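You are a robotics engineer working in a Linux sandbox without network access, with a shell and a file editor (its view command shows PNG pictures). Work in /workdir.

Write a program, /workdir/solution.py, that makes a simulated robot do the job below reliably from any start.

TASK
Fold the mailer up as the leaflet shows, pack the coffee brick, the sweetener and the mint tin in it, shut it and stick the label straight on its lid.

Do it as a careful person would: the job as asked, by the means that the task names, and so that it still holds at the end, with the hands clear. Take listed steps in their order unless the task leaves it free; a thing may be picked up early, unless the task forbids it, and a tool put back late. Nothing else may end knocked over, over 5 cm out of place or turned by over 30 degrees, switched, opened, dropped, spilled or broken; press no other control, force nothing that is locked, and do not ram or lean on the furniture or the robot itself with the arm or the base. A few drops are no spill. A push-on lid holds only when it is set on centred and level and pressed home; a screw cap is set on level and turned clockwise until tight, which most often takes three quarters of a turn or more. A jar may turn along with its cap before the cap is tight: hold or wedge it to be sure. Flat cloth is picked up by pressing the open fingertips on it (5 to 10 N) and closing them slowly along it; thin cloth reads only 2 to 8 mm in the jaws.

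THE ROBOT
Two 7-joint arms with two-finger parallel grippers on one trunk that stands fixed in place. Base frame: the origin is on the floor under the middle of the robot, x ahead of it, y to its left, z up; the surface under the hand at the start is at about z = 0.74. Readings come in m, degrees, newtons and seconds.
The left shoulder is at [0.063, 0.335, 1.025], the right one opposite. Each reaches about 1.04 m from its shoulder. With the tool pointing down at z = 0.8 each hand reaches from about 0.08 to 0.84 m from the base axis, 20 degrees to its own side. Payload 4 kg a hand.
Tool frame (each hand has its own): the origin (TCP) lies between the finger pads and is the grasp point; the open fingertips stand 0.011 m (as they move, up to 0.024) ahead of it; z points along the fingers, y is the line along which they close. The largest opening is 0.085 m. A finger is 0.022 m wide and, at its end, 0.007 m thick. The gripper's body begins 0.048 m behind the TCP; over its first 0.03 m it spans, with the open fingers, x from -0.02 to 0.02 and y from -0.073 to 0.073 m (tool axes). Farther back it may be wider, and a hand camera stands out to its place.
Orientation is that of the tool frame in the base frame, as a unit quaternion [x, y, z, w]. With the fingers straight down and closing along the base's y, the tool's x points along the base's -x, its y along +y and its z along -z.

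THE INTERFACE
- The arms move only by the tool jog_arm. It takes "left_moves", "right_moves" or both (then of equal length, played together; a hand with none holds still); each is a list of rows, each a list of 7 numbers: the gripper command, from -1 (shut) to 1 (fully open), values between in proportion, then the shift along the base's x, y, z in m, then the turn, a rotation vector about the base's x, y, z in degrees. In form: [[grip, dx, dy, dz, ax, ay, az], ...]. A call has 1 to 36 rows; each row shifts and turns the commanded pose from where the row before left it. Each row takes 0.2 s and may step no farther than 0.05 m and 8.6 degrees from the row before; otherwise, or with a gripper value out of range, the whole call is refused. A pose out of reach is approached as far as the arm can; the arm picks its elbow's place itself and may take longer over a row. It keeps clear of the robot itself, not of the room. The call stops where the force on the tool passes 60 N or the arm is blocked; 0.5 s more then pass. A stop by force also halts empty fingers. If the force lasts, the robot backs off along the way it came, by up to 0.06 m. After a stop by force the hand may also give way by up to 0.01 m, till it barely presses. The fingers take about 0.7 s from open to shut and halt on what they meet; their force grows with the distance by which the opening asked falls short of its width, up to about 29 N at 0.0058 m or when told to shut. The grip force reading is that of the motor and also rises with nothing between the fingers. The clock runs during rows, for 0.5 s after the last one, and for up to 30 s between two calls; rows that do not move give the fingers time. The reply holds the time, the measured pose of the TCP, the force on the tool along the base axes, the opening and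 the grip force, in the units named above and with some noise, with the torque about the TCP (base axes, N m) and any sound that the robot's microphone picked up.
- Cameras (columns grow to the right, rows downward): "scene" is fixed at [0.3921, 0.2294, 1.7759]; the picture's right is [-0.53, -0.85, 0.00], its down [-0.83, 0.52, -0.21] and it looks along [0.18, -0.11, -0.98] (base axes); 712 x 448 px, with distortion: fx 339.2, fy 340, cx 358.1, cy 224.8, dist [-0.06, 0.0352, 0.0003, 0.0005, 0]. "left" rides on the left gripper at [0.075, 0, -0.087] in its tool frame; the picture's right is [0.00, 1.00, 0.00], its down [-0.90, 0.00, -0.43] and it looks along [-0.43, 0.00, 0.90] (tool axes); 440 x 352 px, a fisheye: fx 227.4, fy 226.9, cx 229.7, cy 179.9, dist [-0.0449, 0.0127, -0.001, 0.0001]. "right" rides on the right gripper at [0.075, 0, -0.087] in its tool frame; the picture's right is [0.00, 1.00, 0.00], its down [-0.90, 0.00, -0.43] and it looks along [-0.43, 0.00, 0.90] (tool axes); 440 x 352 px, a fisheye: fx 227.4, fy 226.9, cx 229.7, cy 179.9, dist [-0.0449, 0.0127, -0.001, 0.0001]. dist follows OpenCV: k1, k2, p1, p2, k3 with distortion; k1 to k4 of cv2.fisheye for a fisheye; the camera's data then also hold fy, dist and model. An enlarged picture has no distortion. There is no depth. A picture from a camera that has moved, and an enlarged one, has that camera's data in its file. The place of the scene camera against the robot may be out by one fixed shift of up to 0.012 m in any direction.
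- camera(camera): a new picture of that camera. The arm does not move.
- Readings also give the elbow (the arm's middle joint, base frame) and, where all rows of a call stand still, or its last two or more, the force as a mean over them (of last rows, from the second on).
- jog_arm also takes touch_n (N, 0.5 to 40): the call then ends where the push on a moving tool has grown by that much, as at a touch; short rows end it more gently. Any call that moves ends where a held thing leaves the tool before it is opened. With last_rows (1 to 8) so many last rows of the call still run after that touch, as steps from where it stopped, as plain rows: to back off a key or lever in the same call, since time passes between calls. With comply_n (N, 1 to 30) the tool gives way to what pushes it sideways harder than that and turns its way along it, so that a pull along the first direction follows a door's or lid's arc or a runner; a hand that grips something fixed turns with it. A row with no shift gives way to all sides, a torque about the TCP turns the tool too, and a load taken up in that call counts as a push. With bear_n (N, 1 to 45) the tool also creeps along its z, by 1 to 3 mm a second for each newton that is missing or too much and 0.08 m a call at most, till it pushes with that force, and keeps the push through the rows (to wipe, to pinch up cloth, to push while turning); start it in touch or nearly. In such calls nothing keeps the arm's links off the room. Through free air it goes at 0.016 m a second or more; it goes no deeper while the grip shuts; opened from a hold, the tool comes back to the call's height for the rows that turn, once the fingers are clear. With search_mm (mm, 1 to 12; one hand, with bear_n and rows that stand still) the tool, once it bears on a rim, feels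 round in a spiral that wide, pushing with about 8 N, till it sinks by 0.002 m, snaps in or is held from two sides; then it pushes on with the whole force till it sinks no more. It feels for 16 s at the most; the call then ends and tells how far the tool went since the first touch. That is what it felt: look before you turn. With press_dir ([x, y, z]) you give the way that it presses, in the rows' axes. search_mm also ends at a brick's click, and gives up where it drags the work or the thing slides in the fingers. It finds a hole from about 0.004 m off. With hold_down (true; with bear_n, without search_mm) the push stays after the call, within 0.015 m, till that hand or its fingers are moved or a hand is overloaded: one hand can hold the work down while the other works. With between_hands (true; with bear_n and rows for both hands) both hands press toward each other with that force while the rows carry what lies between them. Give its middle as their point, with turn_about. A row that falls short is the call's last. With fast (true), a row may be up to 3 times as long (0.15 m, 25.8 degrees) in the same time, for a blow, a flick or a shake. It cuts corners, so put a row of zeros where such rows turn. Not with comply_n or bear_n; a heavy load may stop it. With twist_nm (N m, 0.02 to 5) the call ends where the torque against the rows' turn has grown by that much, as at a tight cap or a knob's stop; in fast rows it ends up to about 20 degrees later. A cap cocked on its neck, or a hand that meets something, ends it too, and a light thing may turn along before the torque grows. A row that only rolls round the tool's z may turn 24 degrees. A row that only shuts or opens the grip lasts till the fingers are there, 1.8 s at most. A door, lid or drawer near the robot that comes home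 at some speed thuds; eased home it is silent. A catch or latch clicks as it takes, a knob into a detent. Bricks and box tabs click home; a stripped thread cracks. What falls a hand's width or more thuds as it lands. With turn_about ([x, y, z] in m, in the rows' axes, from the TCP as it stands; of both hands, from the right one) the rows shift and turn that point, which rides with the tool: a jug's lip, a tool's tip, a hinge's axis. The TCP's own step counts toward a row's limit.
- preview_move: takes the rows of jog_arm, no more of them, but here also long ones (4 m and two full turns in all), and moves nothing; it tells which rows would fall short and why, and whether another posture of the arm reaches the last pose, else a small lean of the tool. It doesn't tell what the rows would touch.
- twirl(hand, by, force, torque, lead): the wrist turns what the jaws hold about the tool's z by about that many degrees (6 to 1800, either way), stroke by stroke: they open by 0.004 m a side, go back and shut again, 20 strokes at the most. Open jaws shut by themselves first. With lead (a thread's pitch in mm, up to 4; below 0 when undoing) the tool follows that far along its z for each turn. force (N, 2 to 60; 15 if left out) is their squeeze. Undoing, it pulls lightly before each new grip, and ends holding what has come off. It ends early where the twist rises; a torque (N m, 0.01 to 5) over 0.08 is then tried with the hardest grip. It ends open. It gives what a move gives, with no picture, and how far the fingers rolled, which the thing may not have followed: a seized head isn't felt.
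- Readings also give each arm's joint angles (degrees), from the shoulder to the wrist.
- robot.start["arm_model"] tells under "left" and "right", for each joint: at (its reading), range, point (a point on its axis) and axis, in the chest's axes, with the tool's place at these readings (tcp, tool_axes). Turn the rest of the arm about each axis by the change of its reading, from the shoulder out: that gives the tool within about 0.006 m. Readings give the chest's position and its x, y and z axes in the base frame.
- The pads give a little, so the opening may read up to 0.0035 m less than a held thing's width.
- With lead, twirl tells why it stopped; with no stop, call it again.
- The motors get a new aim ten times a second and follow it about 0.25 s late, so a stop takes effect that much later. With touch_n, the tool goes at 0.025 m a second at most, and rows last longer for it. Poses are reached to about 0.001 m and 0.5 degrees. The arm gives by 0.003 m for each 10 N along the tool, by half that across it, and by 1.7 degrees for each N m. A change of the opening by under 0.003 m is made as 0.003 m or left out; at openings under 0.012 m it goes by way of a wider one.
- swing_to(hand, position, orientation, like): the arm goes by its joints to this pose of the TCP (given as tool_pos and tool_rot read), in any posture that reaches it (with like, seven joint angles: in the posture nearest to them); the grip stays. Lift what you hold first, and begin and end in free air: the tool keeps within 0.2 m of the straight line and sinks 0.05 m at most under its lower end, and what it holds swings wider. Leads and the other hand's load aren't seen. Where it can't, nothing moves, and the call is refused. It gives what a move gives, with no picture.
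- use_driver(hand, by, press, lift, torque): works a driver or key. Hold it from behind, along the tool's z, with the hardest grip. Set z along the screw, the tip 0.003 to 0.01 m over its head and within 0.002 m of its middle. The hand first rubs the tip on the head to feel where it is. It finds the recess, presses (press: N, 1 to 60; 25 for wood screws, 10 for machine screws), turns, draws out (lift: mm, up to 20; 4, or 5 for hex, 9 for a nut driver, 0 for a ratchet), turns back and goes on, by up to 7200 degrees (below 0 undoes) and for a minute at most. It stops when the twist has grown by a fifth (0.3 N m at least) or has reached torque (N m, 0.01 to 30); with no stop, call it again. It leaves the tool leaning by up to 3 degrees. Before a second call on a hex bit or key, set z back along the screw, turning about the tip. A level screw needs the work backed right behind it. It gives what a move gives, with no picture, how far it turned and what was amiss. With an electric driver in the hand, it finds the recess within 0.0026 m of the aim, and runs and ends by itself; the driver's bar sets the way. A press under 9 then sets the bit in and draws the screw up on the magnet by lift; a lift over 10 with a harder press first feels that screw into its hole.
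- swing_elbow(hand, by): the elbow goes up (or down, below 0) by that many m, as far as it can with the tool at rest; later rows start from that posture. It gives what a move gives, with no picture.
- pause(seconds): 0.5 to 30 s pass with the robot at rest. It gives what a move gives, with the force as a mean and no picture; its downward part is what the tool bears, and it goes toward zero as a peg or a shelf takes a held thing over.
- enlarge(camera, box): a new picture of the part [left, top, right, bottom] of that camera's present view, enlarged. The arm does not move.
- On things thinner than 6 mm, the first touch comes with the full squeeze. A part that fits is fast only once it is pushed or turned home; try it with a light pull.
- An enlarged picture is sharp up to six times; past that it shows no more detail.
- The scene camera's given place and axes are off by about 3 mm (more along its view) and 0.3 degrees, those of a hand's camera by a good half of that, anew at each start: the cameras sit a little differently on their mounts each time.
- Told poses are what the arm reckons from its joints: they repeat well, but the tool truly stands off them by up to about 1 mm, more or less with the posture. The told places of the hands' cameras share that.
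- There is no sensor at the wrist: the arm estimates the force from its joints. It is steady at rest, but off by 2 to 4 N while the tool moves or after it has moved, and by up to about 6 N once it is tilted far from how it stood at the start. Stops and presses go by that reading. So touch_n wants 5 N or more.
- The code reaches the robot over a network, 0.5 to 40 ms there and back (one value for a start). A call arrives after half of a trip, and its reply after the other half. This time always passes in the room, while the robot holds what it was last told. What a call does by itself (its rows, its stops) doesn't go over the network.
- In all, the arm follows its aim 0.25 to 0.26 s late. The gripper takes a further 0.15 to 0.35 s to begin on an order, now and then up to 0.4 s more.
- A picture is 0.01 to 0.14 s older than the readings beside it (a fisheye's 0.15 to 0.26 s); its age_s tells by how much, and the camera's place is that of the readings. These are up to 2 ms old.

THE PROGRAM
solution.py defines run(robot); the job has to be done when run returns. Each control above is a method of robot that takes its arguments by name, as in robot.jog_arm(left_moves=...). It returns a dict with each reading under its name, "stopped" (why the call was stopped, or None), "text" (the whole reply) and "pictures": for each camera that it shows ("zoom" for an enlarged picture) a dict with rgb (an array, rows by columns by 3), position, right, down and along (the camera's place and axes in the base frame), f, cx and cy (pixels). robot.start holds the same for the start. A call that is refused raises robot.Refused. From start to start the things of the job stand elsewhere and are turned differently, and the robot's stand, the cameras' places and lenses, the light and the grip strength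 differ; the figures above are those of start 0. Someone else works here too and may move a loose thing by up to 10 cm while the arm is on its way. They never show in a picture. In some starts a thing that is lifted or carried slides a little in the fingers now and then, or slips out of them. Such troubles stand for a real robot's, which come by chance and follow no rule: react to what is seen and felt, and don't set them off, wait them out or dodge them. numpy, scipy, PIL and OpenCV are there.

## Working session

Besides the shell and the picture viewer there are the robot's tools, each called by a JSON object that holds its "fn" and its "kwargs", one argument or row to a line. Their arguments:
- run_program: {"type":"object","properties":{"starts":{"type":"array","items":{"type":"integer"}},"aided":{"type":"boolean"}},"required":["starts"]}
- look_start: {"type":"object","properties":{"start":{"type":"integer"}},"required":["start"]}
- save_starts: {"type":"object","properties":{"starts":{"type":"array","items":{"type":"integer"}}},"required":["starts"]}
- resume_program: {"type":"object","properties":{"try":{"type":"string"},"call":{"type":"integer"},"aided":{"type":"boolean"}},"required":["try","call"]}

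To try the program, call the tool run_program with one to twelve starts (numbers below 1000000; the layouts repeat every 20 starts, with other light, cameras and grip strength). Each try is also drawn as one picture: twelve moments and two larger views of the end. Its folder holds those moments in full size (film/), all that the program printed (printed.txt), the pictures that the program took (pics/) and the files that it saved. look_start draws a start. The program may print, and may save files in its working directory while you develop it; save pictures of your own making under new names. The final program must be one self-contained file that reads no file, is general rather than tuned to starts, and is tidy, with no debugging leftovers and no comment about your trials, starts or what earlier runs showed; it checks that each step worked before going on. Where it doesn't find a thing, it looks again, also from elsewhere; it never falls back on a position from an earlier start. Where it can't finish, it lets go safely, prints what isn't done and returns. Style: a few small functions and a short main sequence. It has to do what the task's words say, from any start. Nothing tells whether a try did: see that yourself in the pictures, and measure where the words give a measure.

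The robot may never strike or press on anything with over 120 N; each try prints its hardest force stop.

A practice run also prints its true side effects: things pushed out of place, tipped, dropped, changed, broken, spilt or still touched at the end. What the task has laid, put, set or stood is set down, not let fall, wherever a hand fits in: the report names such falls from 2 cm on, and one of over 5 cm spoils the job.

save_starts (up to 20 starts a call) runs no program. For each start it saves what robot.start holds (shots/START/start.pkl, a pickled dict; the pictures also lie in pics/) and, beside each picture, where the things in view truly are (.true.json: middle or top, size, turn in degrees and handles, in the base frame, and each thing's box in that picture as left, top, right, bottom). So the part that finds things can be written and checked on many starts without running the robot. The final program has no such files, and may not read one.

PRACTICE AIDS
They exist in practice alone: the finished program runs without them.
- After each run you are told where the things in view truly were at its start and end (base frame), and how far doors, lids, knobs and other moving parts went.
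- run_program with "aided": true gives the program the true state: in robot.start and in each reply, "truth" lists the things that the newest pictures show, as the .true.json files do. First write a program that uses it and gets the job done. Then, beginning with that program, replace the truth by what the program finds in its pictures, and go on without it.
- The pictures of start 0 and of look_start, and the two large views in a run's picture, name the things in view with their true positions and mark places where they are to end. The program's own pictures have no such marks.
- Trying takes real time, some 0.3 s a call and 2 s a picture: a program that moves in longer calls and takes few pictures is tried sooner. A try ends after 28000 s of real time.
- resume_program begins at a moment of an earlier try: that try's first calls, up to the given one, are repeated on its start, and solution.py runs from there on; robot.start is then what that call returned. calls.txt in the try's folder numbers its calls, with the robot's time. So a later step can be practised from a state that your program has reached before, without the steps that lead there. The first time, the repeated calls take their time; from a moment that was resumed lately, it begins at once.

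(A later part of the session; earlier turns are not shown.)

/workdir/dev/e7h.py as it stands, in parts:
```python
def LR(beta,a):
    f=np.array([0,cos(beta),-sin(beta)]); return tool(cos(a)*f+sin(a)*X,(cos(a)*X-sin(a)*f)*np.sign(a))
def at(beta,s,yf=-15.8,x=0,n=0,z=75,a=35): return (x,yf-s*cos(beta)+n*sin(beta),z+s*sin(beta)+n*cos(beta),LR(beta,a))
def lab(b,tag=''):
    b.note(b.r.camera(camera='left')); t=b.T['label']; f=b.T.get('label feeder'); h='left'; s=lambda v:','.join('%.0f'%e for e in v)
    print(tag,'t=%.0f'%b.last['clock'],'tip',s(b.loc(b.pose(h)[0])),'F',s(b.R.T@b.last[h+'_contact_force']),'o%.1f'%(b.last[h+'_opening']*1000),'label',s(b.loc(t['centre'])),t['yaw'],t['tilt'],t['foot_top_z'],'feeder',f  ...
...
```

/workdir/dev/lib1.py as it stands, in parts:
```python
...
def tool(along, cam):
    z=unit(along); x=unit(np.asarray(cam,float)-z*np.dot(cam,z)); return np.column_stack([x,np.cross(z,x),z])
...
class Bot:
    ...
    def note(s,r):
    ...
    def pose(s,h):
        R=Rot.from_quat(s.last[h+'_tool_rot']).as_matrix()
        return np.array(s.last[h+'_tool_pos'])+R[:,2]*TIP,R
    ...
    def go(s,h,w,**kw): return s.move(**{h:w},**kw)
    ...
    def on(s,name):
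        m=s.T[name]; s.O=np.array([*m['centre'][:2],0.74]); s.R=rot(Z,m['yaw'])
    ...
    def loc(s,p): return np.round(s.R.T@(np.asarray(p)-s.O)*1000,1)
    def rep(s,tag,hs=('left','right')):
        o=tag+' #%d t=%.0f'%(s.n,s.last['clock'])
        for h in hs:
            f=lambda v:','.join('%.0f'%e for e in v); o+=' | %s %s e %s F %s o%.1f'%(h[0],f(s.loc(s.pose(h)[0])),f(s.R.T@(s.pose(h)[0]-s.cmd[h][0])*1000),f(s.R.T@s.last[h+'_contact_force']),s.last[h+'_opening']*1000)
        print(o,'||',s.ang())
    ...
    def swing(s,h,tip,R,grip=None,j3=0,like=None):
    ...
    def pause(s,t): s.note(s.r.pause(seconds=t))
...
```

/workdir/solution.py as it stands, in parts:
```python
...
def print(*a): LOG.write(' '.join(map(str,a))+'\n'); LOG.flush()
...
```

```bash
cd /workdir/runs; sed -n '/^def LR/,$p' 060*/solution.py; cat 060*/log.txt | head -12; echo; sed -n '/^def LR/,$p' 058*/solution.py | head -20; cd ..; python3 - <<'EOF'
import json,glob
for s in range(20):
    T={}
    for f in glob.glob(f'shots/{s}/pics/*.true.json'):
        j=json.load(open(f)); 
        for t in (j if isinstance(j,list) else j['things']): T[t['name']]=t
    g=lambda n:('%.2f,%.2f,%4.0f'%(*T[n]['centre'][:2],T[n]['yaw'])) if n in T else '      -       '
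    print('%2d'%s,'M',g('mailer'),'| L',g('label'),'| c',g('coffee brick'),'| s',g('sweetener'),'| t',g('mint tin'))
EOF
```

```text
def LR(beta,a):
    f=np.array([0,cos(beta),-sin(beta)]); return tool(cos(a)*f+sin(a)*X,(cos(a)*X-sin(a)*f)*np.sign(a))
def at(beta,s,yf=-15.8,x=2,n=0,z=75,a=35): return (x,yf-s*cos(beta)+n*sin(beta),z+s*sin(beta)+n*cos(beta),LR(beta,a))
def lab(b,n):
    b.zoom(n,'left',(0,0,80),0.05); t=b.T['label']; f=b.T.get('label feeder'); print('    label',b.loc(t['centre']),t['yaw'],t['tilt'],t['foot_top_z'],t['size'],'feeder',f and b.loc(f['centre']))
def main(b):
    b.only=('x',); h='left'
    b.note(b.r.camera(camera='scene')); b.on('label')
    b.swing('right',(25,62,180),tool((-0.6,0,-1),(1,0,0)),0)
    hold(b,'right',20,62,z=80)
    b.swing(h,(-70,-110,200),LR(30,35),32,like=[40,45,0,110,20,-50,50])
    b.go(h,at(30,60,x=-25)); b.go(h,at(30,13),speed=0.04,wait=1); b.rep('in',[h])
    b.go(h,(*at(30,15),16),wait=2);  b.go(h,(*at(30,16),0),wait=3); b.rep('shut',[h])
    b.go(h,[at(t,16) for t in (50,70,90)],speed=0.03,wait=1); b.rep('beta',[h]); lab(b,'z0')
    for i,d in enumerate((3,8,16,30,50)):
        b.go(h,at(90,16+d,-15.8+max(0,d-8)*0.6),speed=0.02,wait=4); b.rep(' pull%d'%d,[h]); lab(b,'z%d'%(i+1))
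   swing right [-20.8, 40.3, -14.7, 78.1, -19.4, 76.3, -59.9]
   swing left [52.7, 58.3, -58.5, 105.9, -62.8, -96.0, 119.2]
in #11 t=37 | l 2,-26,82 e -0,1,0 F -1,-4,-1 o31.5 || [-390.    1.] -130.0 0 
shut #13 t=40 | l 1,-29,83 e -1,0,0 F -4,-1,2 o0.3 || [-390.    1.] -130.0 0 
beta #14 t=43 | l 1,-16,91 e -1,0,0 F 0,3,1 o0.3 || [-390.    1.] -130.0 0 
    label [ 2.3  8.7 91. ] -75.0 0 [0.814, 0.848] [0.095, 0.095, 0.0] feeder [ 0.4 36.1 37. ]
 pull3 #17 t=44 | l 1,-16,92 e -1,0,-2 F 1,3,-1 o0.3 || [-390.    1.] -130.0 0 
    label [ 3.3  8.4 91. ] -75.0 0 [0.814, 0.848] [0.095, 0.095, 0.0] feeder [ 0.4 36.1 37. ]
 pull8 #20 t=46 | l 1,-16,96 e -1,-0,-3 F -1,2,-6 o0.3 || [-390.    1.] -130.0 0 
    label [ 3.3  8.4 91. ] -75.0 0 [0.814, 0.848] [0.095, 0.095, 0.0] feeder [ 0.4 36.1 37. ]
 pull16 #23 t=49 | l 2,-15,105 e -0,-4,-2 F -1,-2,-8 o0.3 || [-390.    1.] -130.0 0 
    label [ 1.  -0.3 91. ] -75.0 0 [0.814, 0.847] [0.095, 0.095, 0.0] feeder [ 0.4 36.1 37. ]

def LR(beta,a):
    f=np.array([0,cos(beta),-sin(beta)]); return tool(cos(a)*f+sin(a)*X,(cos(a)*X-sin(a)*f)*np.sign(a))
def at(beta,s,yf=-15.8,x=-1,n=0,z=75): return (x,yf-s*cos(beta)+n*sin(beta),z+s*sin(beta)+n*cos(beta),LR(beta,30))
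def lab(b): t=b.T['label']; f=b.T.get('label feeder'); print('    label',b.loc(t['centre']),t['yaw'],t['tilt'],t['foot_top_z'],'feeder',f and b.loc(f['centre']))
def main(b):
    b.only=('x',); h='left'
    b.note(b.r.camera(camera='scene')); b.on('label')
    b.swing('right',(25,62,180),tool((-0.6,0,-1),(1,0,0)),0)
    hold(b,'right',20,62,z=80)
    b.swing(h,(-70,-110,200),LR(30,30),32,like=[40,45,0,110,20,-50,50])
    b.go(h,at(30,60,x=-25)); b.go(h,at(30,13),speed=0.04,wait=1); b.rep('in',[h])
    b.go(h,(*at(30,15),16),wait=2);  b.go(h,(*at(30,16),0),wait=3); b.rep('shut',[h]); b.zoom('z0','right',(0,-10,80),0.07); lab(b)
    b.go(h,[at(t,16) for t in (45,60)],speed=0.03,wait=1); b.rep('up',[h]); b.zoom('z1','right',(0,-10,80),0.07); lab(b)
    for i,d in enumerate((4,8,12,16,20,26,34,45,60)):
        b.go(h,at(60,16+d,-15.8+max(0,d-16)),speed=0.02,wait=2); b.zoom('z%d'%(i+2),'right',(0,0,90),0.07); b.rep('peel%d'%d,[h]); lab(b)
 0 M 0.48,0.00, -96 | L 0.72,-0.24,-113 | c 0.49,0.33,-136 | s 0.62,0.25,-131 | t 0.84,0.28, -68
 1 M 0.51,0.11,-106 | L 0.67,-0.30, -76 | c 0.45,0.43, -35 | s 0.73,0.34,-164 | t 0.75,0.26, 165
 2 M 0.45,-0.06, -80 | L 0.61,-0.32,-100 | c 0.38,0.23, -73 | s 0.48,0.26,  18 | t 0.58,0.19,-108
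 3 M 0.38,0.10,-130 | L 0.48,-0.27, -75 | c 0.31,0.34, 108 | s 0.41,0.37, -45 | t 0.69,0.29, -86
 4 M 0.69,0.04,  96 | L 0.54,-0.32, -98 | c 0.43,0.24, -91 | s 0.53,0.26,-139 | t 0.79,0.34, 158
 5 M 0.40,0.04, -93 | L 0.49,-0.30, -69 | c 0.56,0.29,-100 | s 0.30,0.31,  70 | t 0.69,0.24, 115
 6 M 0.57,0.09, -95 | L 0.68,-0.26,-128 | c 0.44,0.36, -23 | s 0.74,0.30,-155 | t 0.84,0.36,  -6
 7 M 0.43,0.06,-118 | L 0.61,-0.36, -65 | c 0.43,0.34,  -3 | s 0.67,0.26, 130 | t 0.30,0.29,-102
 8 M 0.39,-0.02, -74 | L 0.47,-0.40, -66 | c 0.29,0.33,   3 | s 0.56,0.25,  91 | t 0.67,0.21,  42
 9 M 0.50,-0.14,  14 | L 0.65,-0.33,-128 | c 0.36,0.24,  22 | s 0.54,0.24, 179 | t 0.66,0.23,  -2
10 M 0.39,-0.04,-110 | L 0.57,-0.35, -76 | c 0.39,0.29,  59 | s 0.28,0.24,-110 | t 0.59,0.13,-101
11 M 0.42,-0.02,-101 | L 0.38,-0.43, -95 | c 0.76,0.09, 120 | s 0.58,0.28, 146 | t 0.63,0.15, -29
12 M 0.54,0.10, -83 | L 0.71,-0.23, -93 | c 0.47,0.42, 156 | s 0.73,0.35,-139 | t 0.82,0.34, -29
13 M 0.38,0.14,-121 | L 0.52,-0.30, -65 | c 0.30,0.37, -34 | s 0.62,0.33,  10 | t 0.61,0.26, -82
14 M 0.54,-0.01, -98 | L 0.66,-0.39, -70 | c 0.69,0.21, 171 | s 0.60,0.31, -71 | t 0.79,0.17, -62
15 M 0.44,-0.03, -61 | L 0.60,-0.32, -76 | c 0.72,0.28, -49 | s 0.41,0.33,  53 | t 0.61,0.31, -19
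16 M 0.46,0.01, -60 | L 0.60,-0.30, -92 | c 0.39,0.36, -96 | s 0.76,0.31, -25 | t 0.55,0.31,-108
17 M 0.59,0.10, -94 | L 0.49,-0.30, -86 | c 0.43,0.33,  68 | s 0.53,0.43,-144 | t 0.75,0.31, -78
18 M 0.44,-0.12, -77 | L 0.51,-0.43, -91 | c 0.40,0.20,-144 | s 0.55,0.20,  81 | t 0.80,0.15, -99
19 M 0.34,-0.12, -95 | L 0.45,-0.45, -77 | c 0.52,0.12, -60 | s 0.66,0.21, 158 | t 0.66,0.09, -65
```

```bash
cd /workdir; cat > dev/e7.py <<'EOF'
import time
def main(b):
    b.only=('x',); h='left'; print('wall',time.time()%10000)
    if 'label' not in b.T: b.note(b.r.camera(camera='scene'))
    b.on('label'); yaw=b.T['label']['yaw']
    B,x,d={-75:(15,0,(-14,0,6)),-69:(15,-28,(-9,-7,6)),-65:(15,0,(-8,-8,6)),-86:(30,0,(-14,0,6)),-76:(15,0,(14,0,6)),-66:(15,0,(-14,0,6))}[int(yaw)]
    b.swing('right',(20,62,130),tool((-0.6,0,-1),(1,0,0)),0)
    b.go('right',(20,62,85)); b.go('right',(20,62,62),speed=0.04)
    b.swing(h,at(B,70,x=x-35,n=10)[:3],LR(B,35),24,like=[40,45,0,110,20,-50,50])
    b.go(h,[at(B,50,x=x-20),at(B,15,x=x)],speed=0.06); b.rep('in')
    b.go(h,(*at(B,16,x=x),0),wait=3); b.rep('shut',[h]); print('variant',B,x,d)
    q=np.add(at(B,16,x=x)[:3],d); b.go(h,tuple(q),speed=0.02); t0=b.last['clock']; p=b.loc(b.pose(h)[0]); i=0
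    while b.last['clock']-t0<45:
        if yaw==-66: b.go(h,[tuple(q+(5,0,0)),tuple(q-(2,0,0))]*2,speed=0.04)
        else: b.pause(1)
        p1=p; p=b.loc(b.pose(h)[0]); f=b.R.T@b.last[h+'_contact_force']
        if i%7==0: print(' t=%.0f'%(b.last['clock']-t0),p,f,b.last[h+'_finger_force'])
        i+=1
        if np.linalg.norm(p-p1)>2.5 or np.linalg.norm(p-q)<2: print('FREE %.0f'%(b.last['clock']-t0),p1,p); b.go(h,(p[0],p[1]-5,p[2]+60)); break
    lab(b); print('wall',time.time()%10000)
EOF
cat dev/lib1.py dev/s1.py dev/e7h.py dev/e7.py > solution.py; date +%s | cut -c7-
```

```text
8763
```

{"fn": "run_program", "kwargs": {
  "starts": [3,5,13,17,10,8],
  "aided": true
}}

```text
start 3: the program ran to its end; ended at 82 s after 40 calls; force stops 0; side effects: parcel label feed is still touched; parcel label is still touched; picture: runs/076_start3/film.png
truly, at the start (base frame, m): mailer middle [0.381, 0.104, 0.741], turned -130.0 degrees; coffee brick middle [0.311, 0.345, 0.751], turned 108.0 degrees; mailer inside top [0.384, 0.102, 0.743], turned -130.0 degrees; sweetener middle [0.412, 0.373, 0.75], turned -45.0 degrees; mint tin middle [0.686, 0.294, 0.75], turned -86.0 degrees; label middle [0.481, -0.273, 0.815], turned -75.0 degrees; mailer right back ear middle [0.374, -0.059, 0.741], turned to 0.0 degrees (shut 90.0, open 0.0); mailer right outer wall middle [0.292, -0.001, 0.741], turned to 0.0 degrees (shut 90.0, open 0.0); mailer left inner wall middle [0.518, 0.268, 0.741], turned to 0.0 degrees (shut 90.0, open 0.0); mailer right wall top middle [0.268, -0.03, 0.741], turned to 0.0 degrees (shut 90.0, open 0.0); mailer back wall middle [0.458, 0.039, 0.741], turned to -0.0 degrees (shut 90.0, open 0.0); mailer right lid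 wing middle [0.459, -0.116, 0.741], turned to 0.0 degrees (shut 90.0, open 0.0); mailer left wall top middle [0.494, 0.239, 0.741], turned to 0.0 degrees (shut 90.0, open 0.0); mailer right inner wall middle [0.244, -0.059, 0.741], turned to 0.0 degrees (shut 90.0, open 0.0); mailer left front ear middle [0.388, 0.268, 0.741], turned to -0.0 degrees (shut 90.0, open 0.0); mailer lid middle [0.534, -0.025, 0.741], turned to -0.0 degrees (shut 90.0, open 0.0)
truly, at the end (base frame, m): mailer middle [0.381, 0.104, 0.741], turned -130.0 degrees; coffee brick middle [0.311, 0.345, 0.751], turned 108.0 degrees; mailer inside top [0.384, 0.102, 0.743], turned -130.0 degrees; sweetener middle [0.412, 0.373, 0.75], turned -45.0 degrees; mint tin middle [0.686, 0.294, 0.75], turned -86.0 degrees; label middle [0.482, -0.266, 0.819], turned -79.0 degrees; label feeder middle [0.516, -0.259, 0.777], turned -79.0 degrees; green coffee capsule middle [0.43, -0.42, 0.762], turned -23.0 degrees; mailer right lid wing middle [0.459, -0.116, 0.741], turned to 0.0 degrees (shut 90.0, open 0.0); purple coffee capsule middle [0.345, -0.42, 0.762], turned -90.0 degrees; pod tier middle [0.56, -0.45, 0.755], turned -90.0 degrees; mailer right back ear middle [0.374, -0.059, 0.741], turned to 0.0 degrees (shut 90.0, open 0.0); mailer tuck flap middle [0.608, -0.086, 0.741], turned to -0.0 degrees (shut 90.0, open 0.0); purple coffee capsule middle [0.43, -0.505, 0.762], turned 4.0 degrees; green coffee capsule middle [0.345, -0.505, 0.762], turned 71.0 degrees; mailer lid middle [0.534, -0.025, 0.741], turned to -0.0 degrees (shut 90.0, open 0.0)
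truly, parts that move: mailer right back ear turns from 90 (shut) to 0 (open) degrees: 0 at the start, 0 to 0 on the way, 0 at the end; mailer right outer wall turns from 90 (shut) to 0 (open) degrees: 0 at the start, 0 to 0 on the way, 0 at the end; mailer left inner wall turns from 90 (shut) to 0 (open) degrees: 0 at the start, 0 to 0 on the way, 0 at the end; mailer right wall top turns from 90 (shut) to 0 (open) degrees: 0 at the start, 0 to 0 on the way, 0 at the end; mailer back wall turns from 90 (shut) to 0 (open) degrees: -0 at the start, -0 to -0 on the way, -0 at the end; mailer right lid wing turns from 90 (shut) to 0 (open) degrees: 0 at the start, 0 to 0 on the way, 0 at the end; mailer left wall top turns from 90 (shut) to 0 (open) degrees: 0 at the start, 0 to 0 on the way, 0 at the end; mailer right inner wall turns from 90 (shut) to 0 (open) degrees: 0 at the start, 0 to 0 on the way, 0 at the end

start 5: the program ran to its end; ended at 39 s after 12 calls; force stops 0; side effects: parcel label feed is still touched; parcel label is still touched; picture: runs/076_start5/film.png
truly, at the start (base frame, m): mailer middle [0.403, 0.038, 0.741], turned -93.0 degrees; coffee brick middle [0.56, 0.287, 0.751], turned -100.0 degrees; mailer inside top [0.407, 0.038, 0.743], turned -93.0 degrees; sweetener middle [0.299, 0.313, 0.75], turned 70.0 degrees; mint tin middle [0.685, 0.244, 0.75], turned 115.0 degrees; label middle [0.489, -0.303, 0.815], turned -69.0 degrees; mailer right back ear middle [0.496, -0.096, 0.741], turned to 0.0 degrees (shut 90.0, open 0.0); mailer right lid wing middle [0.599, -0.089, 0.741], turned to 0.0 degrees (shut 90.0, open 0.0); label feeder middle [0.522, -0.291, 0.777], turned -69.0 degrees; mailer right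 outer wall middle [0.396, -0.1, 0.741], turned to 0.0 degrees (shut 90.0, open 0.0); mailer right wall top middle [0.395, -0.137, 0.741], turned to 0.0 degrees (shut 90.0, open 0.0); mailer right inner wall middle [0.393, -0.175, 0.741], turned to 0.0 degrees (shut 90.0, open 0.0); mailer back wall middle [0.504, 0.033, 0.741], turned to -0.0 degrees (shut 90.0, open 0.0); mailer lid middle [0.603, 0.029, 0.741], turned to 0.0 degrees (shut 90.0, open 0.0); mailer left inner wall middle [0.413, 0.251, 0.741], turned to 0.0 degrees (shut 90.0, open 0.0); mailer tuck flap middle [0.699, 0.024, 0.741], turned to -0.0 degrees (shut 90.0, open 0.0)
truly, at the end (base frame, m): mailer middle [0.403, 0.038, 0.741], turned -93.0 degrees; coffee brick middle [0.56, 0.287, 0.751], turned -100.0 degrees; mailer inside top [0.407, 0.038, 0.743], turned -93.0 degrees; sweetener middle [0.299, 0.313, 0.75], turned 70.0 degrees; mint tin middle [0.685, 0.244, 0.75], turned 115.0 degrees; label middle [0.471, -0.302, 0.867], turned -73.0 degrees; label feeder middle [0.522, -0.29, 0.777], turned -69.0 degrees; pod tier middle [0.56, -0.45, 0.755], turned -90.0 degrees; mailer right inner wall middle [0.393, -0.175, 0.741], turned to 0.0 degrees (shut 90.0, open 0.0); green coffee capsule middle [0.43, -0.42, 0.762], turned -23.0 degrees; purple coffee capsule middle [0.345, -0.42, 0.762], turned -90.0 degrees; mailer right wall top middle [0.395, -0.137, 0.741], turned to 0.0 degrees (shut 90.0, open 0.0); mailer right outer wall middle [0.396, -0.1, 0.741], turned to 0.0 degrees (shut 90.0, open 0.0); mailer right back ear middle [0.496, -0.096, 0.741], turned to 0.0 degrees (shut 90.0, open 0.0); purple coffee capsule middle [0.43, -0.505, 0.762], turned 4.0 degrees; mailer right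 lid wing middle [0.599, -0.089, 0.741], turned to 0.0 degrees (shut 90.0, open 0.0)
truly, parts that move: mailer right back ear turns from 90 (shut) to 0 (open) degrees: 0 at the start, 0 to 0 on the way, 0 at the end; mailer right lid wing turns from 90 (shut) to 0 (open) degrees: 0 at the start, 0 to 0 on the way, 0 at the end; mailer right outer wall turns from 90 (shut) to 0 (open) degrees: 0 at the start, 0 to 0 on the way, 0 at the end; mailer right wall top turns from 90 (shut) to 0 (open) degrees: 0 at the start, 0 to 0 on the way, 0 at the end; mailer right inner wall turns from 90 (shut) to 0 (open) degrees: 0 at the start, 0 to 0 on the way, 0 at the end; mailer back wall turns from 90 (shut) to 0 (open) degrees: -0 at the start, -0 to -0 on the way, -0 at the end; mailer lid turns from 90 (shut) to 0 (open) degrees: 0 at the start, 0 to 0 on the way, 0 at the end; mailer left inner wall turns from 90 (shut) to 0 (open) degrees: 0 at the start, 0 to 0 on the way, 0 at the end

start 13: the program crashed; ended at 14 s after 5 calls; force stops 0; side effects: parcel label feed is still touched; picture: runs/076_start13/film.png
truly, at the start (base frame, m): mailer middle [0.376, 0.137, 0.741], turned -121.0 degrees; coffee brick middle [0.3, 0.373, 0.751], turned -34.0 degrees; mailer inside top [0.38, 0.135, 0.743], turned -121.0 degrees; sweetener middle [0.622, 0.334, 0.75], turned 10.0 degrees; mint tin middle [0.608, 0.255, 0.75], turned -82.0 degrees; label middle [0.518, -0.302, 0.815], turned -65.0 degrees; mailer right back ear middle [0.394, -0.026, 0.741], turned to 0.0 degrees (shut 90.0, open 0.0); mailer right wall top middle [0.285, -0.013, 0.741], turned to 0.0 degrees (shut 90.0, open 0.0); mailer right outer wall middle [0.305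, 0.019, 0.741], turned to 0.0 degrees (shut 90.0, open 0.0); mailer right inner wall middle [0.266, -0.045, 0.741], turned to 0.0 degrees (shut 90.0, open 0.0); mailer right lid wing middle [0.487, -0.069, 0.741], turned to 0.0 degrees (shut 90.0, open 0.0); mailer left inner wall middle [0.487, 0.319, 0.741], turned to 0.0 degrees (shut 90.0, open 0.0); mailer back wall middle [0.463, 0.084, 0.741], turned to -0.0 degrees (shut 90.0, open 0.0); mailer left wall top middle [0.468, 0.287, 0.741], turned to 0.0 degrees (shut 90.0, open 0.0); mailer left front ear middle [0.359, 0.3, 0.741], turned to -0.0 degrees (shut 90.0, open 0.0); mailer lid middle [0.548, 0.033, 0.741], turned to -0.0 degrees (shut 90.0, open 0.0)
truly, at the end (base frame, m): mailer middle [0.376, 0.137, 0.741], turned -121.0 degrees; coffee brick middle [0.3, 0.373, 0.751], turned -34.0 degrees; mailer inside top [0.38, 0.135, 0.743], turned -121.0 degrees; sweetener middle [0.622, 0.334, 0.75], turned 10.0 degrees; mint tin middle [0.608, 0.255, 0.75], turned -82.0 degrees; label middle [0.518, -0.302, 0.815], turned -65.0 degrees; label feeder middle [0.55, -0.287, 0.777], turned -65.0 degrees; pod tier middle [0.56, -0.45, 0.755], turned -90.0 degrees; green coffee capsule middle [0.43, -0.42, 0.762], turned -23.0 degrees; purple coffee capsule middle [0.43, -0.505, 0.762], turned 4.0 degrees; mailer right lid wing middle [0.487, -0.069, 0.741], turned to 0.0 degrees (shut 90.0, open 0.0); purple coffee capsule middle [0.345, -0.42, 0.762], turned -90.0 degrees; mailer tuck flap middle [0.629, -0.017, 0.741], turned to -0.0 degrees (shut 90.0, open 0.0); green coffee capsule middle [0.345, -0.505, 0.762], turned 71.0 degrees; mailer left inner wall middle [0.487, 0.319, 0.741], turned to 0.0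 degrees (shut 90.0, open 0.0); pod tower base middle [0.495, -0.625, 0.799], turned -90.0 degrees
truly, parts that move: mailer right back ear turns from 90 (shut) to 0 (open) degrees: 0 at the start, 0 to 0 on the way, 0 at the end; mailer right wall top turns from 90 (shut) to 0 (open) degrees: 0 at the start, 0 to 0 on the way, 0 at the end; mailer right outer wall turns from 90 (shut) to 0 (open) degrees: 0 at the start, 0 to 0 on the way, 0 at the end; mailer right inner wall turns from 90 (shut) to 0 (open) degrees: 0 at the start, 0 to 0 on the way, 0 at the end; mailer right lid wing turns from 90 (shut) to 0 (open) degrees: 0 at the start, 0 to 0 on the way, 0 at the end; mailer left inner wall turns from 90 (shut) to 0 (open) degrees: 0 at the start, 0 to 0 on the way, 0 at the end; mailer back wall turns from 90 (shut) to 0 (open) degrees: -0 at the start, -0 to -0 on the way, -0 at the end; mailer left wall top turns from 90 (shut) to 0 (open) degrees: 0 at the start, 0 to 0 on the way, 0 at the end
Traceback (most recent call last):
  File "solution.py", line 136, in run
    try: main(Bot(robot))
         ~~~~^^^^^^^^^^^^
  File "solution.py", line 277, in main
    b.swing(h,at(B,70,x=x-35,n=10)[:3],LR(B,35),24,like=[40,45,0,110,20,-50,50])
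    ~~~~~~~^^^^^^^^^^^^^^^^^^^^^^^^^^^^^^^^^^^^^^^^^^^^^^^^^^^^^^^^^^^^^^^^^^^^^
  File "solution.py", line 124, in swing
    r=s.note(s.r.swing_to(hand=h,position=list(map(float,t)),orientation=list(map(float,Rot.from_matrix(R).as_quat())),like=like or [float(j1),40,j3,85,0,55,float(j7)]))
             ~~~~~~~~~~~~^^^^^^^^^^^^^^^^^^^^^^^^^^^^^^^^^^^^^^^^^^^^^^^^^^^^^^^^^^^^^^^^^^^^^^^^^^^^^^^^^^^^^^^^^^^^^^^^^^^^^^^^^^^^^^^^^^^^^^^^^^^^^^^^^^^^^^^^^^^^^^^
Refused: it found no way there; nothing moved

start 17: the program crashed; ended at 15 s after 5 calls; force stops 0; side effects: parcel label feed is still touched; picture: runs/076_start17/film.png
truly, at the start (base frame, m): mailer middle [0.586, 0.1, 0.741], turned -94.0 degrees; coffee brick middle [0.427, 0.331, 0.751], turned 68.0 degrees; mailer inside top [0.59, 0.1, 0.743], turned -94.0 degrees; sweetener middle [0.53, 0.426, 0.75], turned -144.0 degrees; mint tin middle [0.754, 0.308, 0.75], turned -78.0 degrees; label middle [0.488, -0.298, 0.815], turned -86.0 degrees; mailer left inner wall middle [0.6, 0.313, 0.741], turned to 0.0 degrees (shut 90.0, open 0.0); mailer left wall top middle [0.597, 0.276, 0.741], turned to 0.0 degrees (shut 90.0, open 0.0); mailer left front ear middle [0.495, 0.236, 0.741], turned to -0.0 degrees (shut 90.0, open 0.0); mailer left outer wall middle [0.595, 0.238, 0.741], turned to 0.0 degrees (shut 90.0, open 0.0); mailer right front ear middle [0.479, -0.023, 0.741], turned to -0.0 degrees (shut 90.0, open 0.0); mailer right wall top middle [0.575, -0.075, 0.741], turned to 0.0 degrees (shut 90.0, open 0.0); mailer right inner wall middle [0.573, -0.113, 0.741], turned to 0.0 degrees (shut 90.0, open 0.0); mailer right outer wall middle [0.578, -0.038, 0.741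], turned to 0.0 degrees (shut 90.0, open 0.0); mailer left back ear middle [0.694, 0.224, 0.741], turned to 0.0 degrees (shut 90.0, open 0.0); label feeder middle [0.524, -0.295, 0.777], turned -86.0 degrees
truly, at the end (base frame, m): mailer middle [0.586, 0.1, 0.741], turned -94.0 degrees; coffee brick middle [0.427, 0.331, 0.751], turned 68.0 degrees; mailer inside top [0.59, 0.1, 0.743], turned -94.0 degrees; sweetener middle [0.53, 0.426, 0.75], turned -144.0 degrees; mint tin middle [0.754, 0.308, 0.75], turned -78.0 degrees; label middle [0.488, -0.298, 0.815], turned -86.0 degrees; label feeder middle [0.524, -0.295, 0.777], turned -86.0 degrees; green coffee capsule middle [0.58, -0.42, 0.762], turned -23.0 degrees; purple coffee capsule middle [0.495, -0.42, 0.762], turned -90.0 degrees; purple coffee capsule middle [0.58, -0.505, 0.762], turned 4.0 degrees; green coffee capsule middle [0.495, -0.505, 0.762], turned 71.0 degrees; pod tier middle [0.71, -0.45, 0.755], turned -90.0 degrees; mailer right inner wall middle [0.573, -0.113, 0.741], turned to 0.0 degrees (shut 90.0, open 0.0); mailer right wall top middle [0.575, -0.075, 0.741], turned to 0.0 degrees (shut 90.0, open 0.0); mailer left inner wall middle [0.6, 0.313, 0.741], turned to 0.0 degrees (shut 90.0, open 0.0); mailer left wall top middle [0.597, 0.276, 0.741], turned to 0.0 degrees (shut 90.0, open 0.0)
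truly, parts that move: mailer left inner wall turns from 90 (shut) to 0 (open) degrees: 0 at the start, 0 to 0 on the way, 0 at the end; mailer left wall top turns from 90 (shut) to 0 (open) degrees: 0 at the start, 0 to 0 on the way, 0 at the end; mailer left front ear turns from 90 (shut) to 0 (open) degrees: -0 at the start, -0 to -0 on the way, -0 at the end; mailer left outer wall turns from 90 (shut) to 0 (open) degrees: 0 at the start, 0 to 0 on the way, 0 at the end; mailer right front ear turns from 90 (shut) to 0 (open) degrees: -0 at the start, -0 to -0 on the way, -0 at the end; mailer right wall top turns from 90 (shut) to 0 (open) degrees: 0 at the start, 0 to 0 on the way, 0 at the end; mailer right inner wall turns from 90 (shut) to 0 (open) degrees: 0 at the start, 0 to 0 on the way, 0 at the end; mailer right outer wall turns from 90 (shut) to 0 (open) degrees: 0 at the start, 0 to 0 on the way, 0 at the end
Traceback (most recent call last):
  File "solution.py", line 136, in run
    try: main(Bot(robot))
         ~~~~^^^^^^^^^^^^
  File "solution.py", line 277, in main
    b.swing(h,at(B,70,x=x-35,n=10)[:3],LR(B,35),24,like=[40,45,0,110,20,-50,50])
    ~~~~~~~^^^^^^^^^^^^^^^^^^^^^^^^^^^^^^^^^^^^^^^^^^^^^^^^^^^^^^^^^^^^^^^^^^^^^
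  File "solution.py", line 124, in swing
    r=s.note(s.r.swing_to(hand=h,position=list(map(float,t)),orientation=list(map(float,Rot.from_matrix(R).as_quat())),like=like or [float(j1),40,j3,85,0,55,float(j7)]))
             ~~~~~~~~~~~~^^^^^^^^^^^^^^^^^^^^^^^^^^^^^^^^^^^^^^^^^^^^^^^^^^^^^^^^^^^^^^^^^^^^^^^^^^^^^^^^^^^^^^^^^^^^^^^^^^^^^^^^^^^^^^^^^^^^^^^^^^^^^^^^^^^^^^^^^^^^^^^
Refused: it found no way there; nothing moved

start 10: the program ran to its end; ended at 76 s after 40 calls; force stops 0; side effects: parcel label feed is still touched; parcel label is still touched; picture: runs/076_start10/film.png
truly, at the start (base frame, m): mailer middle [0.392, -0.036, 0.741], turned -110.0 degrees; coffee brick middle [0.385, 0.29, 0.751], turned 59.0 degrees; mailer inside top [0.396, -0.037, 0.743], turned -110.0 degrees; sweetener middle [0.285, 0.239, 0.75], turned -110.0 degrees; mint tin middle [0.595, 0.134, 0.75], turned -101.0 degrees; label middle [0.574, -0.349, 0.815], turned -76.0 degrees; mailer right lid wing middle [0.54, -0.217, 0.741], turned to 0.0 degrees (shut 90.0, open 0.0); mailer right back ear middle [0.44, -0.192, 0.741], turned to 0.0 degrees (shut 90.0, open 0.0); label feeder middle [0.608, -0.34, 0.777], turned -76.0 degrees; mailer lid middle [0.58, -0.106, 0.741], turned to -0.0 degrees (shut 90.0, open 0.0); mailer back wall middle [0.487, -0.071, 0.741], turned to -0.0 degrees (shut 90.0, open 0.0); mailer left inner wall middle [0.466, 0.164, 0.741], turned to 0.0 degrees (shut 90.0, open 0.0); mailer left wall top middle [0.453, 0.129, 0.741], turned to 0.0 degrees (shut 90.0, open 0.0); mailer right outer wall middle [0.344, -0.165, 0.741], turned to 0.0 degrees (shut 90.0, open 0.0); mailer left outer wall middle [0.44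, 0.094, 0.741], turned to 0.0 degrees (shut 90.0, open 0.0); mailer right wall top middle [0.331, -0.201, 0.741], turned to 0.0 degrees (shut 90.0, open 0.0)
truly, at the end (base frame, m): mailer middle [0.392, -0.036, 0.741], turned -110.0 degrees; coffee brick middle [0.385, 0.29, 0.751], turned 59.0 degrees; mailer inside top [0.396, -0.037, 0.743], turned -110.0 degrees; sweetener middle [0.285, 0.239, 0.75], turned -110.0 degrees; mint tin middle [0.595, 0.134, 0.75], turned -101.0 degrees; label middle [0.575, -0.356, 0.819], turned -72.0 degrees; label feeder middle [0.609, -0.345, 0.777], turned -72.0 degrees; mailer right lid wing middle [0.54, -0.217, 0.741], turned to 0.0 degrees (shut 90.0, open 0.0); green coffee capsule middle [0.43, -0.52, 0.762], turned -23.0 degrees; mailer right back ear middle [0.44, -0.192, 0.741], turned to 0.0 degrees (shut 90.0, open 0.0); pod tier middle [0.56, -0.55, 0.755], turned -90.0 degrees; purple coffee capsule middle [0.345, -0.52, 0.762], turned -90.0 degrees; mailer tuck flap middle [0.67, -0.139, 0.741], turned to -0.0 degrees (shut 90.0, open 0.0); mailer right inner wall middle [0.318, -0.236, 0.741], turned to 0.0 degrees (shut 90.0, open 0.0); mailer right wall top middle [0.331, -0.201, 0.741], turned to 0.0 degrees (shut 90.0, open 0.0); purple coffee capsule middle [0.43, -0.605, 0.762], turned 4.0 degrees
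truly, parts that move: mailer right lid wing turns from 90 (shut) to 0 (open) degrees: 0 at the start, 0 to 0 on the way, 0 at the end; mailer right back ear turns from 90 (shut) to 0 (open) degrees: 0 at the start, 0 to 0 on the way, 0 at the end; mailer lid turns from 90 (shut) to 0 (open) degrees: -0 at the start, -0 to -0 on the way, -0 at the end; mailer back wall turns from 90 (shut) to 0 (open) degrees: -0 at the start, -0 to -0 on the way, -0 at the end; mailer left inner wall turns from 90 (shut) to 0 (open) degrees: 0 at the start, 0 to 0 on the way, 0 at the end; mailer left wall top turns from 90 (shut) to 0 (open) degrees: 0 at the start, 0 to 0 on the way, 0 at the end; mailer right outer wall turns from 90 (shut) to 0 (open) degrees: 0 at the start, 0 to 0 on the way, 0 at the end; mailer left outer wall turns from 90 (shut) to 0 (open) degrees: 0 at the start, 0 to 0 on the way, 0 at the end

start 8: the program crashed; ended at 14 s after 5 calls; force stops 0; side effects: parcel label feed is still touched; picture: runs/076_start8/film.png
truly, at the start (base frame, m): mailer middle [0.387, -0.024, 0.741], turned -74.0 degrees; coffee brick middle [0.286, 0.326, 0.751], turned 3.0 degrees; mailer inside top [0.391, -0.022, 0.743], turned -74.0 degrees; sweetener middle [0.56, 0.247, 0.75], turned 91.0 degrees; mint tin middle [0.665, 0.208, 0.75], turned 42.0 degrees; label middle [0.471, -0.395, 0.815], turned -66.0 degrees; mailer left lid wing middle [0.548, 0.146, 0.741], turned to 0.0 degrees (shut 90.0, open 0.0); mailer left back ear middle [0.447, 0.129, 0.741], turned to 0.0 degrees (shut 90.0, open 0.0); mailer right outer wall middle [0.426, -0.156, 0.741], turned to 0.0 degrees (shut 90.0, open 0.0); mailer left inner wall middle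 [0.328, 0.181, 0.741], turned to 0.0 degrees (shut 90.0, open 0.0); mailer right wall top middle [0.437, -0.192, 0.741], turned to 0.0 degrees (shut 90.0, open 0.0); mailer left wall top middle [0.338, 0.145, 0.741], turned to 0.0 degrees (shut 90.0, open 0.0); mailer right inner wall middle [0.447, -0.228, 0.741], turned to 0.0 degrees (shut 90.0, open 0.0); mailer right back ear middle [0.519, -0.12, 0.741], turned to 0.0 degrees (shut 90.0, open 0.0); mailer left outer wall middle [0.349, 0.109, 0.741], turned to 0.0 degrees (shut 90.0, open 0.0); mailer right front ear middle [0.328, -0.176, 0.741], turned to -0.0 degrees (shut 90.0, open 0.0)
truly, at the end (base frame, m): mailer middle [0.387, -0.024, 0.741], turned -74.0 degrees; coffee brick middle [0.286, 0.326, 0.751], turned 3.0 degrees; mailer inside top [0.391, -0.022, 0.743], turned -74.0 degrees; sweetener middle [0.56, 0.247, 0.75], turned 91.0 degrees; mint tin middle [0.665, 0.208, 0.75], turned 42.0 degrees; label middle [0.471, -0.395, 0.815], turned -66.0 degrees; label feeder middle [0.503, -0.38, 0.777], turned -66.0 degrees; pod tier middle [0.56, -0.55, 0.755], turned -90.0 degrees; green coffee capsule middle [0.43, -0.52, 0.762], turned -23.0 degrees; mailer right inner wall middle [0.447, -0.228, 0.741], turned to 0.0 degrees (shut 90.0, open 0.0); purple coffee capsule middle [0.345, -0.52, 0.762], turned -90.0 degrees; purple coffee capsule middle [0.43, -0.605, 0.762], turned 4.0 degrees; mailer right wall top middle [0.437, -0.192, 0.741], turned to 0.0 degrees (shut 90.0, open 0.0); mailer right outer wall middle [0.426, -0.156, 0.741], turned to 0.0 degrees (shut 90.0, open 0.0); green coffee capsule middle [0.345, -0.605, 0.762], turned 71.0 degrees; mailer right back ear middle [0.519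, -0.12, 0.741], turned to 0.0 degrees (shut 90.0, open 0.0)
truly, parts that move: mailer left lid wing turns from 90 (shut) to 0 (open) degrees: 0 at the start, 0 to 0 on the way, 0 at the end; mailer left back ear turns from 90 (shut) to 0 (open) degrees: 0 at the start, 0 to 0 on the way, 0 at the end; mailer right outer wall turns from 90 (shut) to 0 (open) degrees: 0 at the start, 0 to 0 on the way, 0 at the end; mailer left inner wall turns from 90 (shut) to 0 (open) degrees: 0 at the start, 0 to 0 on the way, 0 at the end; mailer right wall top turns from 90 (shut) to 0 (open) degrees: 0 at the start, 0 to 0 on the way, 0 at the end; mailer left wall top turns from 90 (shut) to 0 (open) degrees: 0 at the start, 0 to 0 on the way, 0 at the end; mailer right inner wall turns from 90 (shut) to 0 (open) degrees: 0 at the start, 0 to 0 on the way, 0 at the end; mailer right back ear turns from 90 (shut) to 0 (open) degrees: 0 at the start, 0 to 0 on the way, 0 at the end
Traceback (most recent call last):
  File "solution.py", line 136, in run
    try: main(Bot(robot))
         ~~~~^^^^^^^^^^^^
  File "solution.py", line 277, in main
    b.swing(h,at(B,70,x=x-35,n=10)[:3],LR(B,35),24,like=[40,45,0,110,20,-50,50])
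    ~~~~~~~^^^^^^^^^^^^^^^^^^^^^^^^^^^^^^^^^^^^^^^^^^^^^^^^^^^^^^^^^^^^^^^^^^^^^
  File "solution.py", line 124, in swing
    r=s.note(s.r.swing_to(hand=h,position=list(map(float,t)),orientation=list(map(float,Rot.from_matrix(R).as_quat())),like=like or [float(j1),40,j3,85,0,55,float(j7)]))
             ~~~~~~~~~~~~^^^^^^^^^^^^^^^^^^^^^^^^^^^^^^^^^^^^^^^^^^^^^^^^^^^^^^^^^^^^^^^^^^^^^^^^^^^^^^^^^^^^^^^^^^^^^^^^^^^^^^^^^^^^^^^^^^^^^^^^^^^^^^^^^^^^^^^^^^^^^^^
Refused: it found no way there; nothing moved
```

```bash
cd /workdir; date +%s | cut -c7-; for d in $(ls -d runs/* | tail -6); do echo $d; cut -c1-170 $d/log.txt | grep -v swing; done
```

```text
9123
runs/076_start10
wall 8939.878808498383
in #7 t=27 | l 0,-31,79 e 0,-0,-0 F -0,-1,-1 o24.4 | r 20,62,81 e -0,0,19 F 0,-8,31 o0.0 || [-347.7 -100.9] -110.0 0 
shut #8 t=29 | l 0,-31,80 e 0,0,1 F -1,-1,1 o0.5 || [-347.7 -100.9] -110.0 0 
variant 15 0 (14, 0, 6)
 t=2 [  6.8 -32.6  80. ] [-16.2  -5.4   1.5] 35.9
 t=12 [  8.3 -32.1  79.7] [-10.6  -4.7  -0.2] 36.3
 t=23 [  9.2 -32.1  79.7] [-8.7 -3.3 -0.7] 36.2
 t=33 [  9.7 -31.3  79.7] [-6.5 -2.6 -2.1] 36.5
 t=44 [ 10.2 -31.   79.6] [-6.5 -1.6 -3.3] 36.1
 t=76 tip 10,-31,80 F -7,-1,-2 o0.5 label 7,-1,79 -72.0 0 [0.814, 0.824] feeder 5,35,37
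wall 9085.25419330597
runs/076_start13
wall 8889.89228105545
runs/076_start17
wall 8888.430764913559
runs/076_start3
wall 8889.829337358475
in #7 t=33 | l -0,-29,79 e -0,1,0 F -1,-2,-2 o24.1 | r 20,62,81 e -0,0,19 F -1,-8,36 o0.0 || [-390.    1.] -130.0 0 
shut #8 t=35 | l 0,-30,80 e 0,1,0 F -2,-1,1 o0.3 || [-390.    1.] -130.0 0 
variant 15 0 (-14, 0, 6)
 t=2 [ -8.  -29.9  80.4] [17.6  1.4 -9.4] 24.3
 t=12 [ -9.9 -30.9  80.7] [13.9 -0.7 -6.3] 24.8
 t=23 [-10.4 -31.3  81. ] [10.6 -1.2 -5.3] 24.6
 t=34 [-10.4 -32.2  81.2] [10.1 -2.6 -5.1] 25.0
 t=44 [-10.5 -32.3  81.3] [ 9.  -2.  -5.3] 24.0
 t=82 tip -10,-32,81 F 9,-3,-5 o0.3 label -6,3,79 -79.0 0 [0.814, 0.825] feeder -4,37,37
wall 9070.071964502335
runs/076_start5
wall 8935.348170518875
in #7 t=33 | l -28,-30,79 e -0,1,-0 F -1,0,0 o23.6 | r 20,62,82 e 0,0,19 F -2,-9,36 o0.0 || [-349.2   41.9] -93.0 0 
shut #8 t=35 | l -28,-31,79 e -0,0,0 F -1,0,2 o0.4 || [-349.2   41.9] -93.0 0 
variant 15 -28 (-9, -7, 6)
 t=2 [-37.  -37.6  85.2] [-1.2  0.   0.4] 14.9
FREE 2 [-37.6 -40.5  83.5] [-37.  -37.6  85.2]
 t=39 tip -37,-42,145 F -1,1,1 o0.4 label -7,-16,128 -73.0 30 [0.84, 0.896] feeder -0,36,37
wall 8998.429759025574
runs/076_start8
wall 8890.034045934677
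```

```bash
cd /workdir; cat > dev/e7.py <<'EOF'
def main(b):
    b.only=('x',); h='left'
    if 'label' not in b.T: b.note(b.r.camera(camera='scene'))
    b.on('label'); key=(round(b.T['label']['centre'][0],2),int(b.T['label']['yaw']))
    B,x,d={(0.48,-75):(15,-28,(-9,-7,6)),(0.57,-76):(15,-28,(0,-9,6)),(0.61,-100):(15,-28,(-9,-7,6)),(0.6,-92):(30,-30,(-5,-5,10))}[key]
    b.swing('right',(20,62,130),tool((-0.6,0,-1),(1,0,0)),0)
    b.go('right',[(20,62,85),(20,62,62)],speed=0.08)
    b.swing(h,(-90,-100,180),LR(30,35),24,like=[40,45,0,110,20,-50,50])
    b.go(h,[at(B,50,x=x-20),at(B,15,x=x)],speed=0.1)
    b.go(h,(*at(B,16,x=x),0),wait=3); b.rep('shut',[h]); print('variant',B,x,d)
    w=np.array(at(B,16,x=x)[:3]); p0=b.loc(b.pose(h)[0])
    for k in (0.25,0.5,0.75,1,1,1,1.3,1.3):
        q=w+k*np.array(d); b.go(h,tuple(q),speed=0.02,wait=1); p=b.loc(b.pose(h)[0]); print(k,p,b.R.T@b.last[h+'_contact_force'],b.last[h+'_finger_force'])
        if k>=0.75 and np.linalg.norm(p-q)<2: print('FREE'); b.go(h,(p[0],p[1]-5,p[2]+60)); break
    lab(b)
EOF
cat dev/lib1.py dev/s1.py dev/e7h.py dev/e7.py > solution.py
```

```text
(no output)
```

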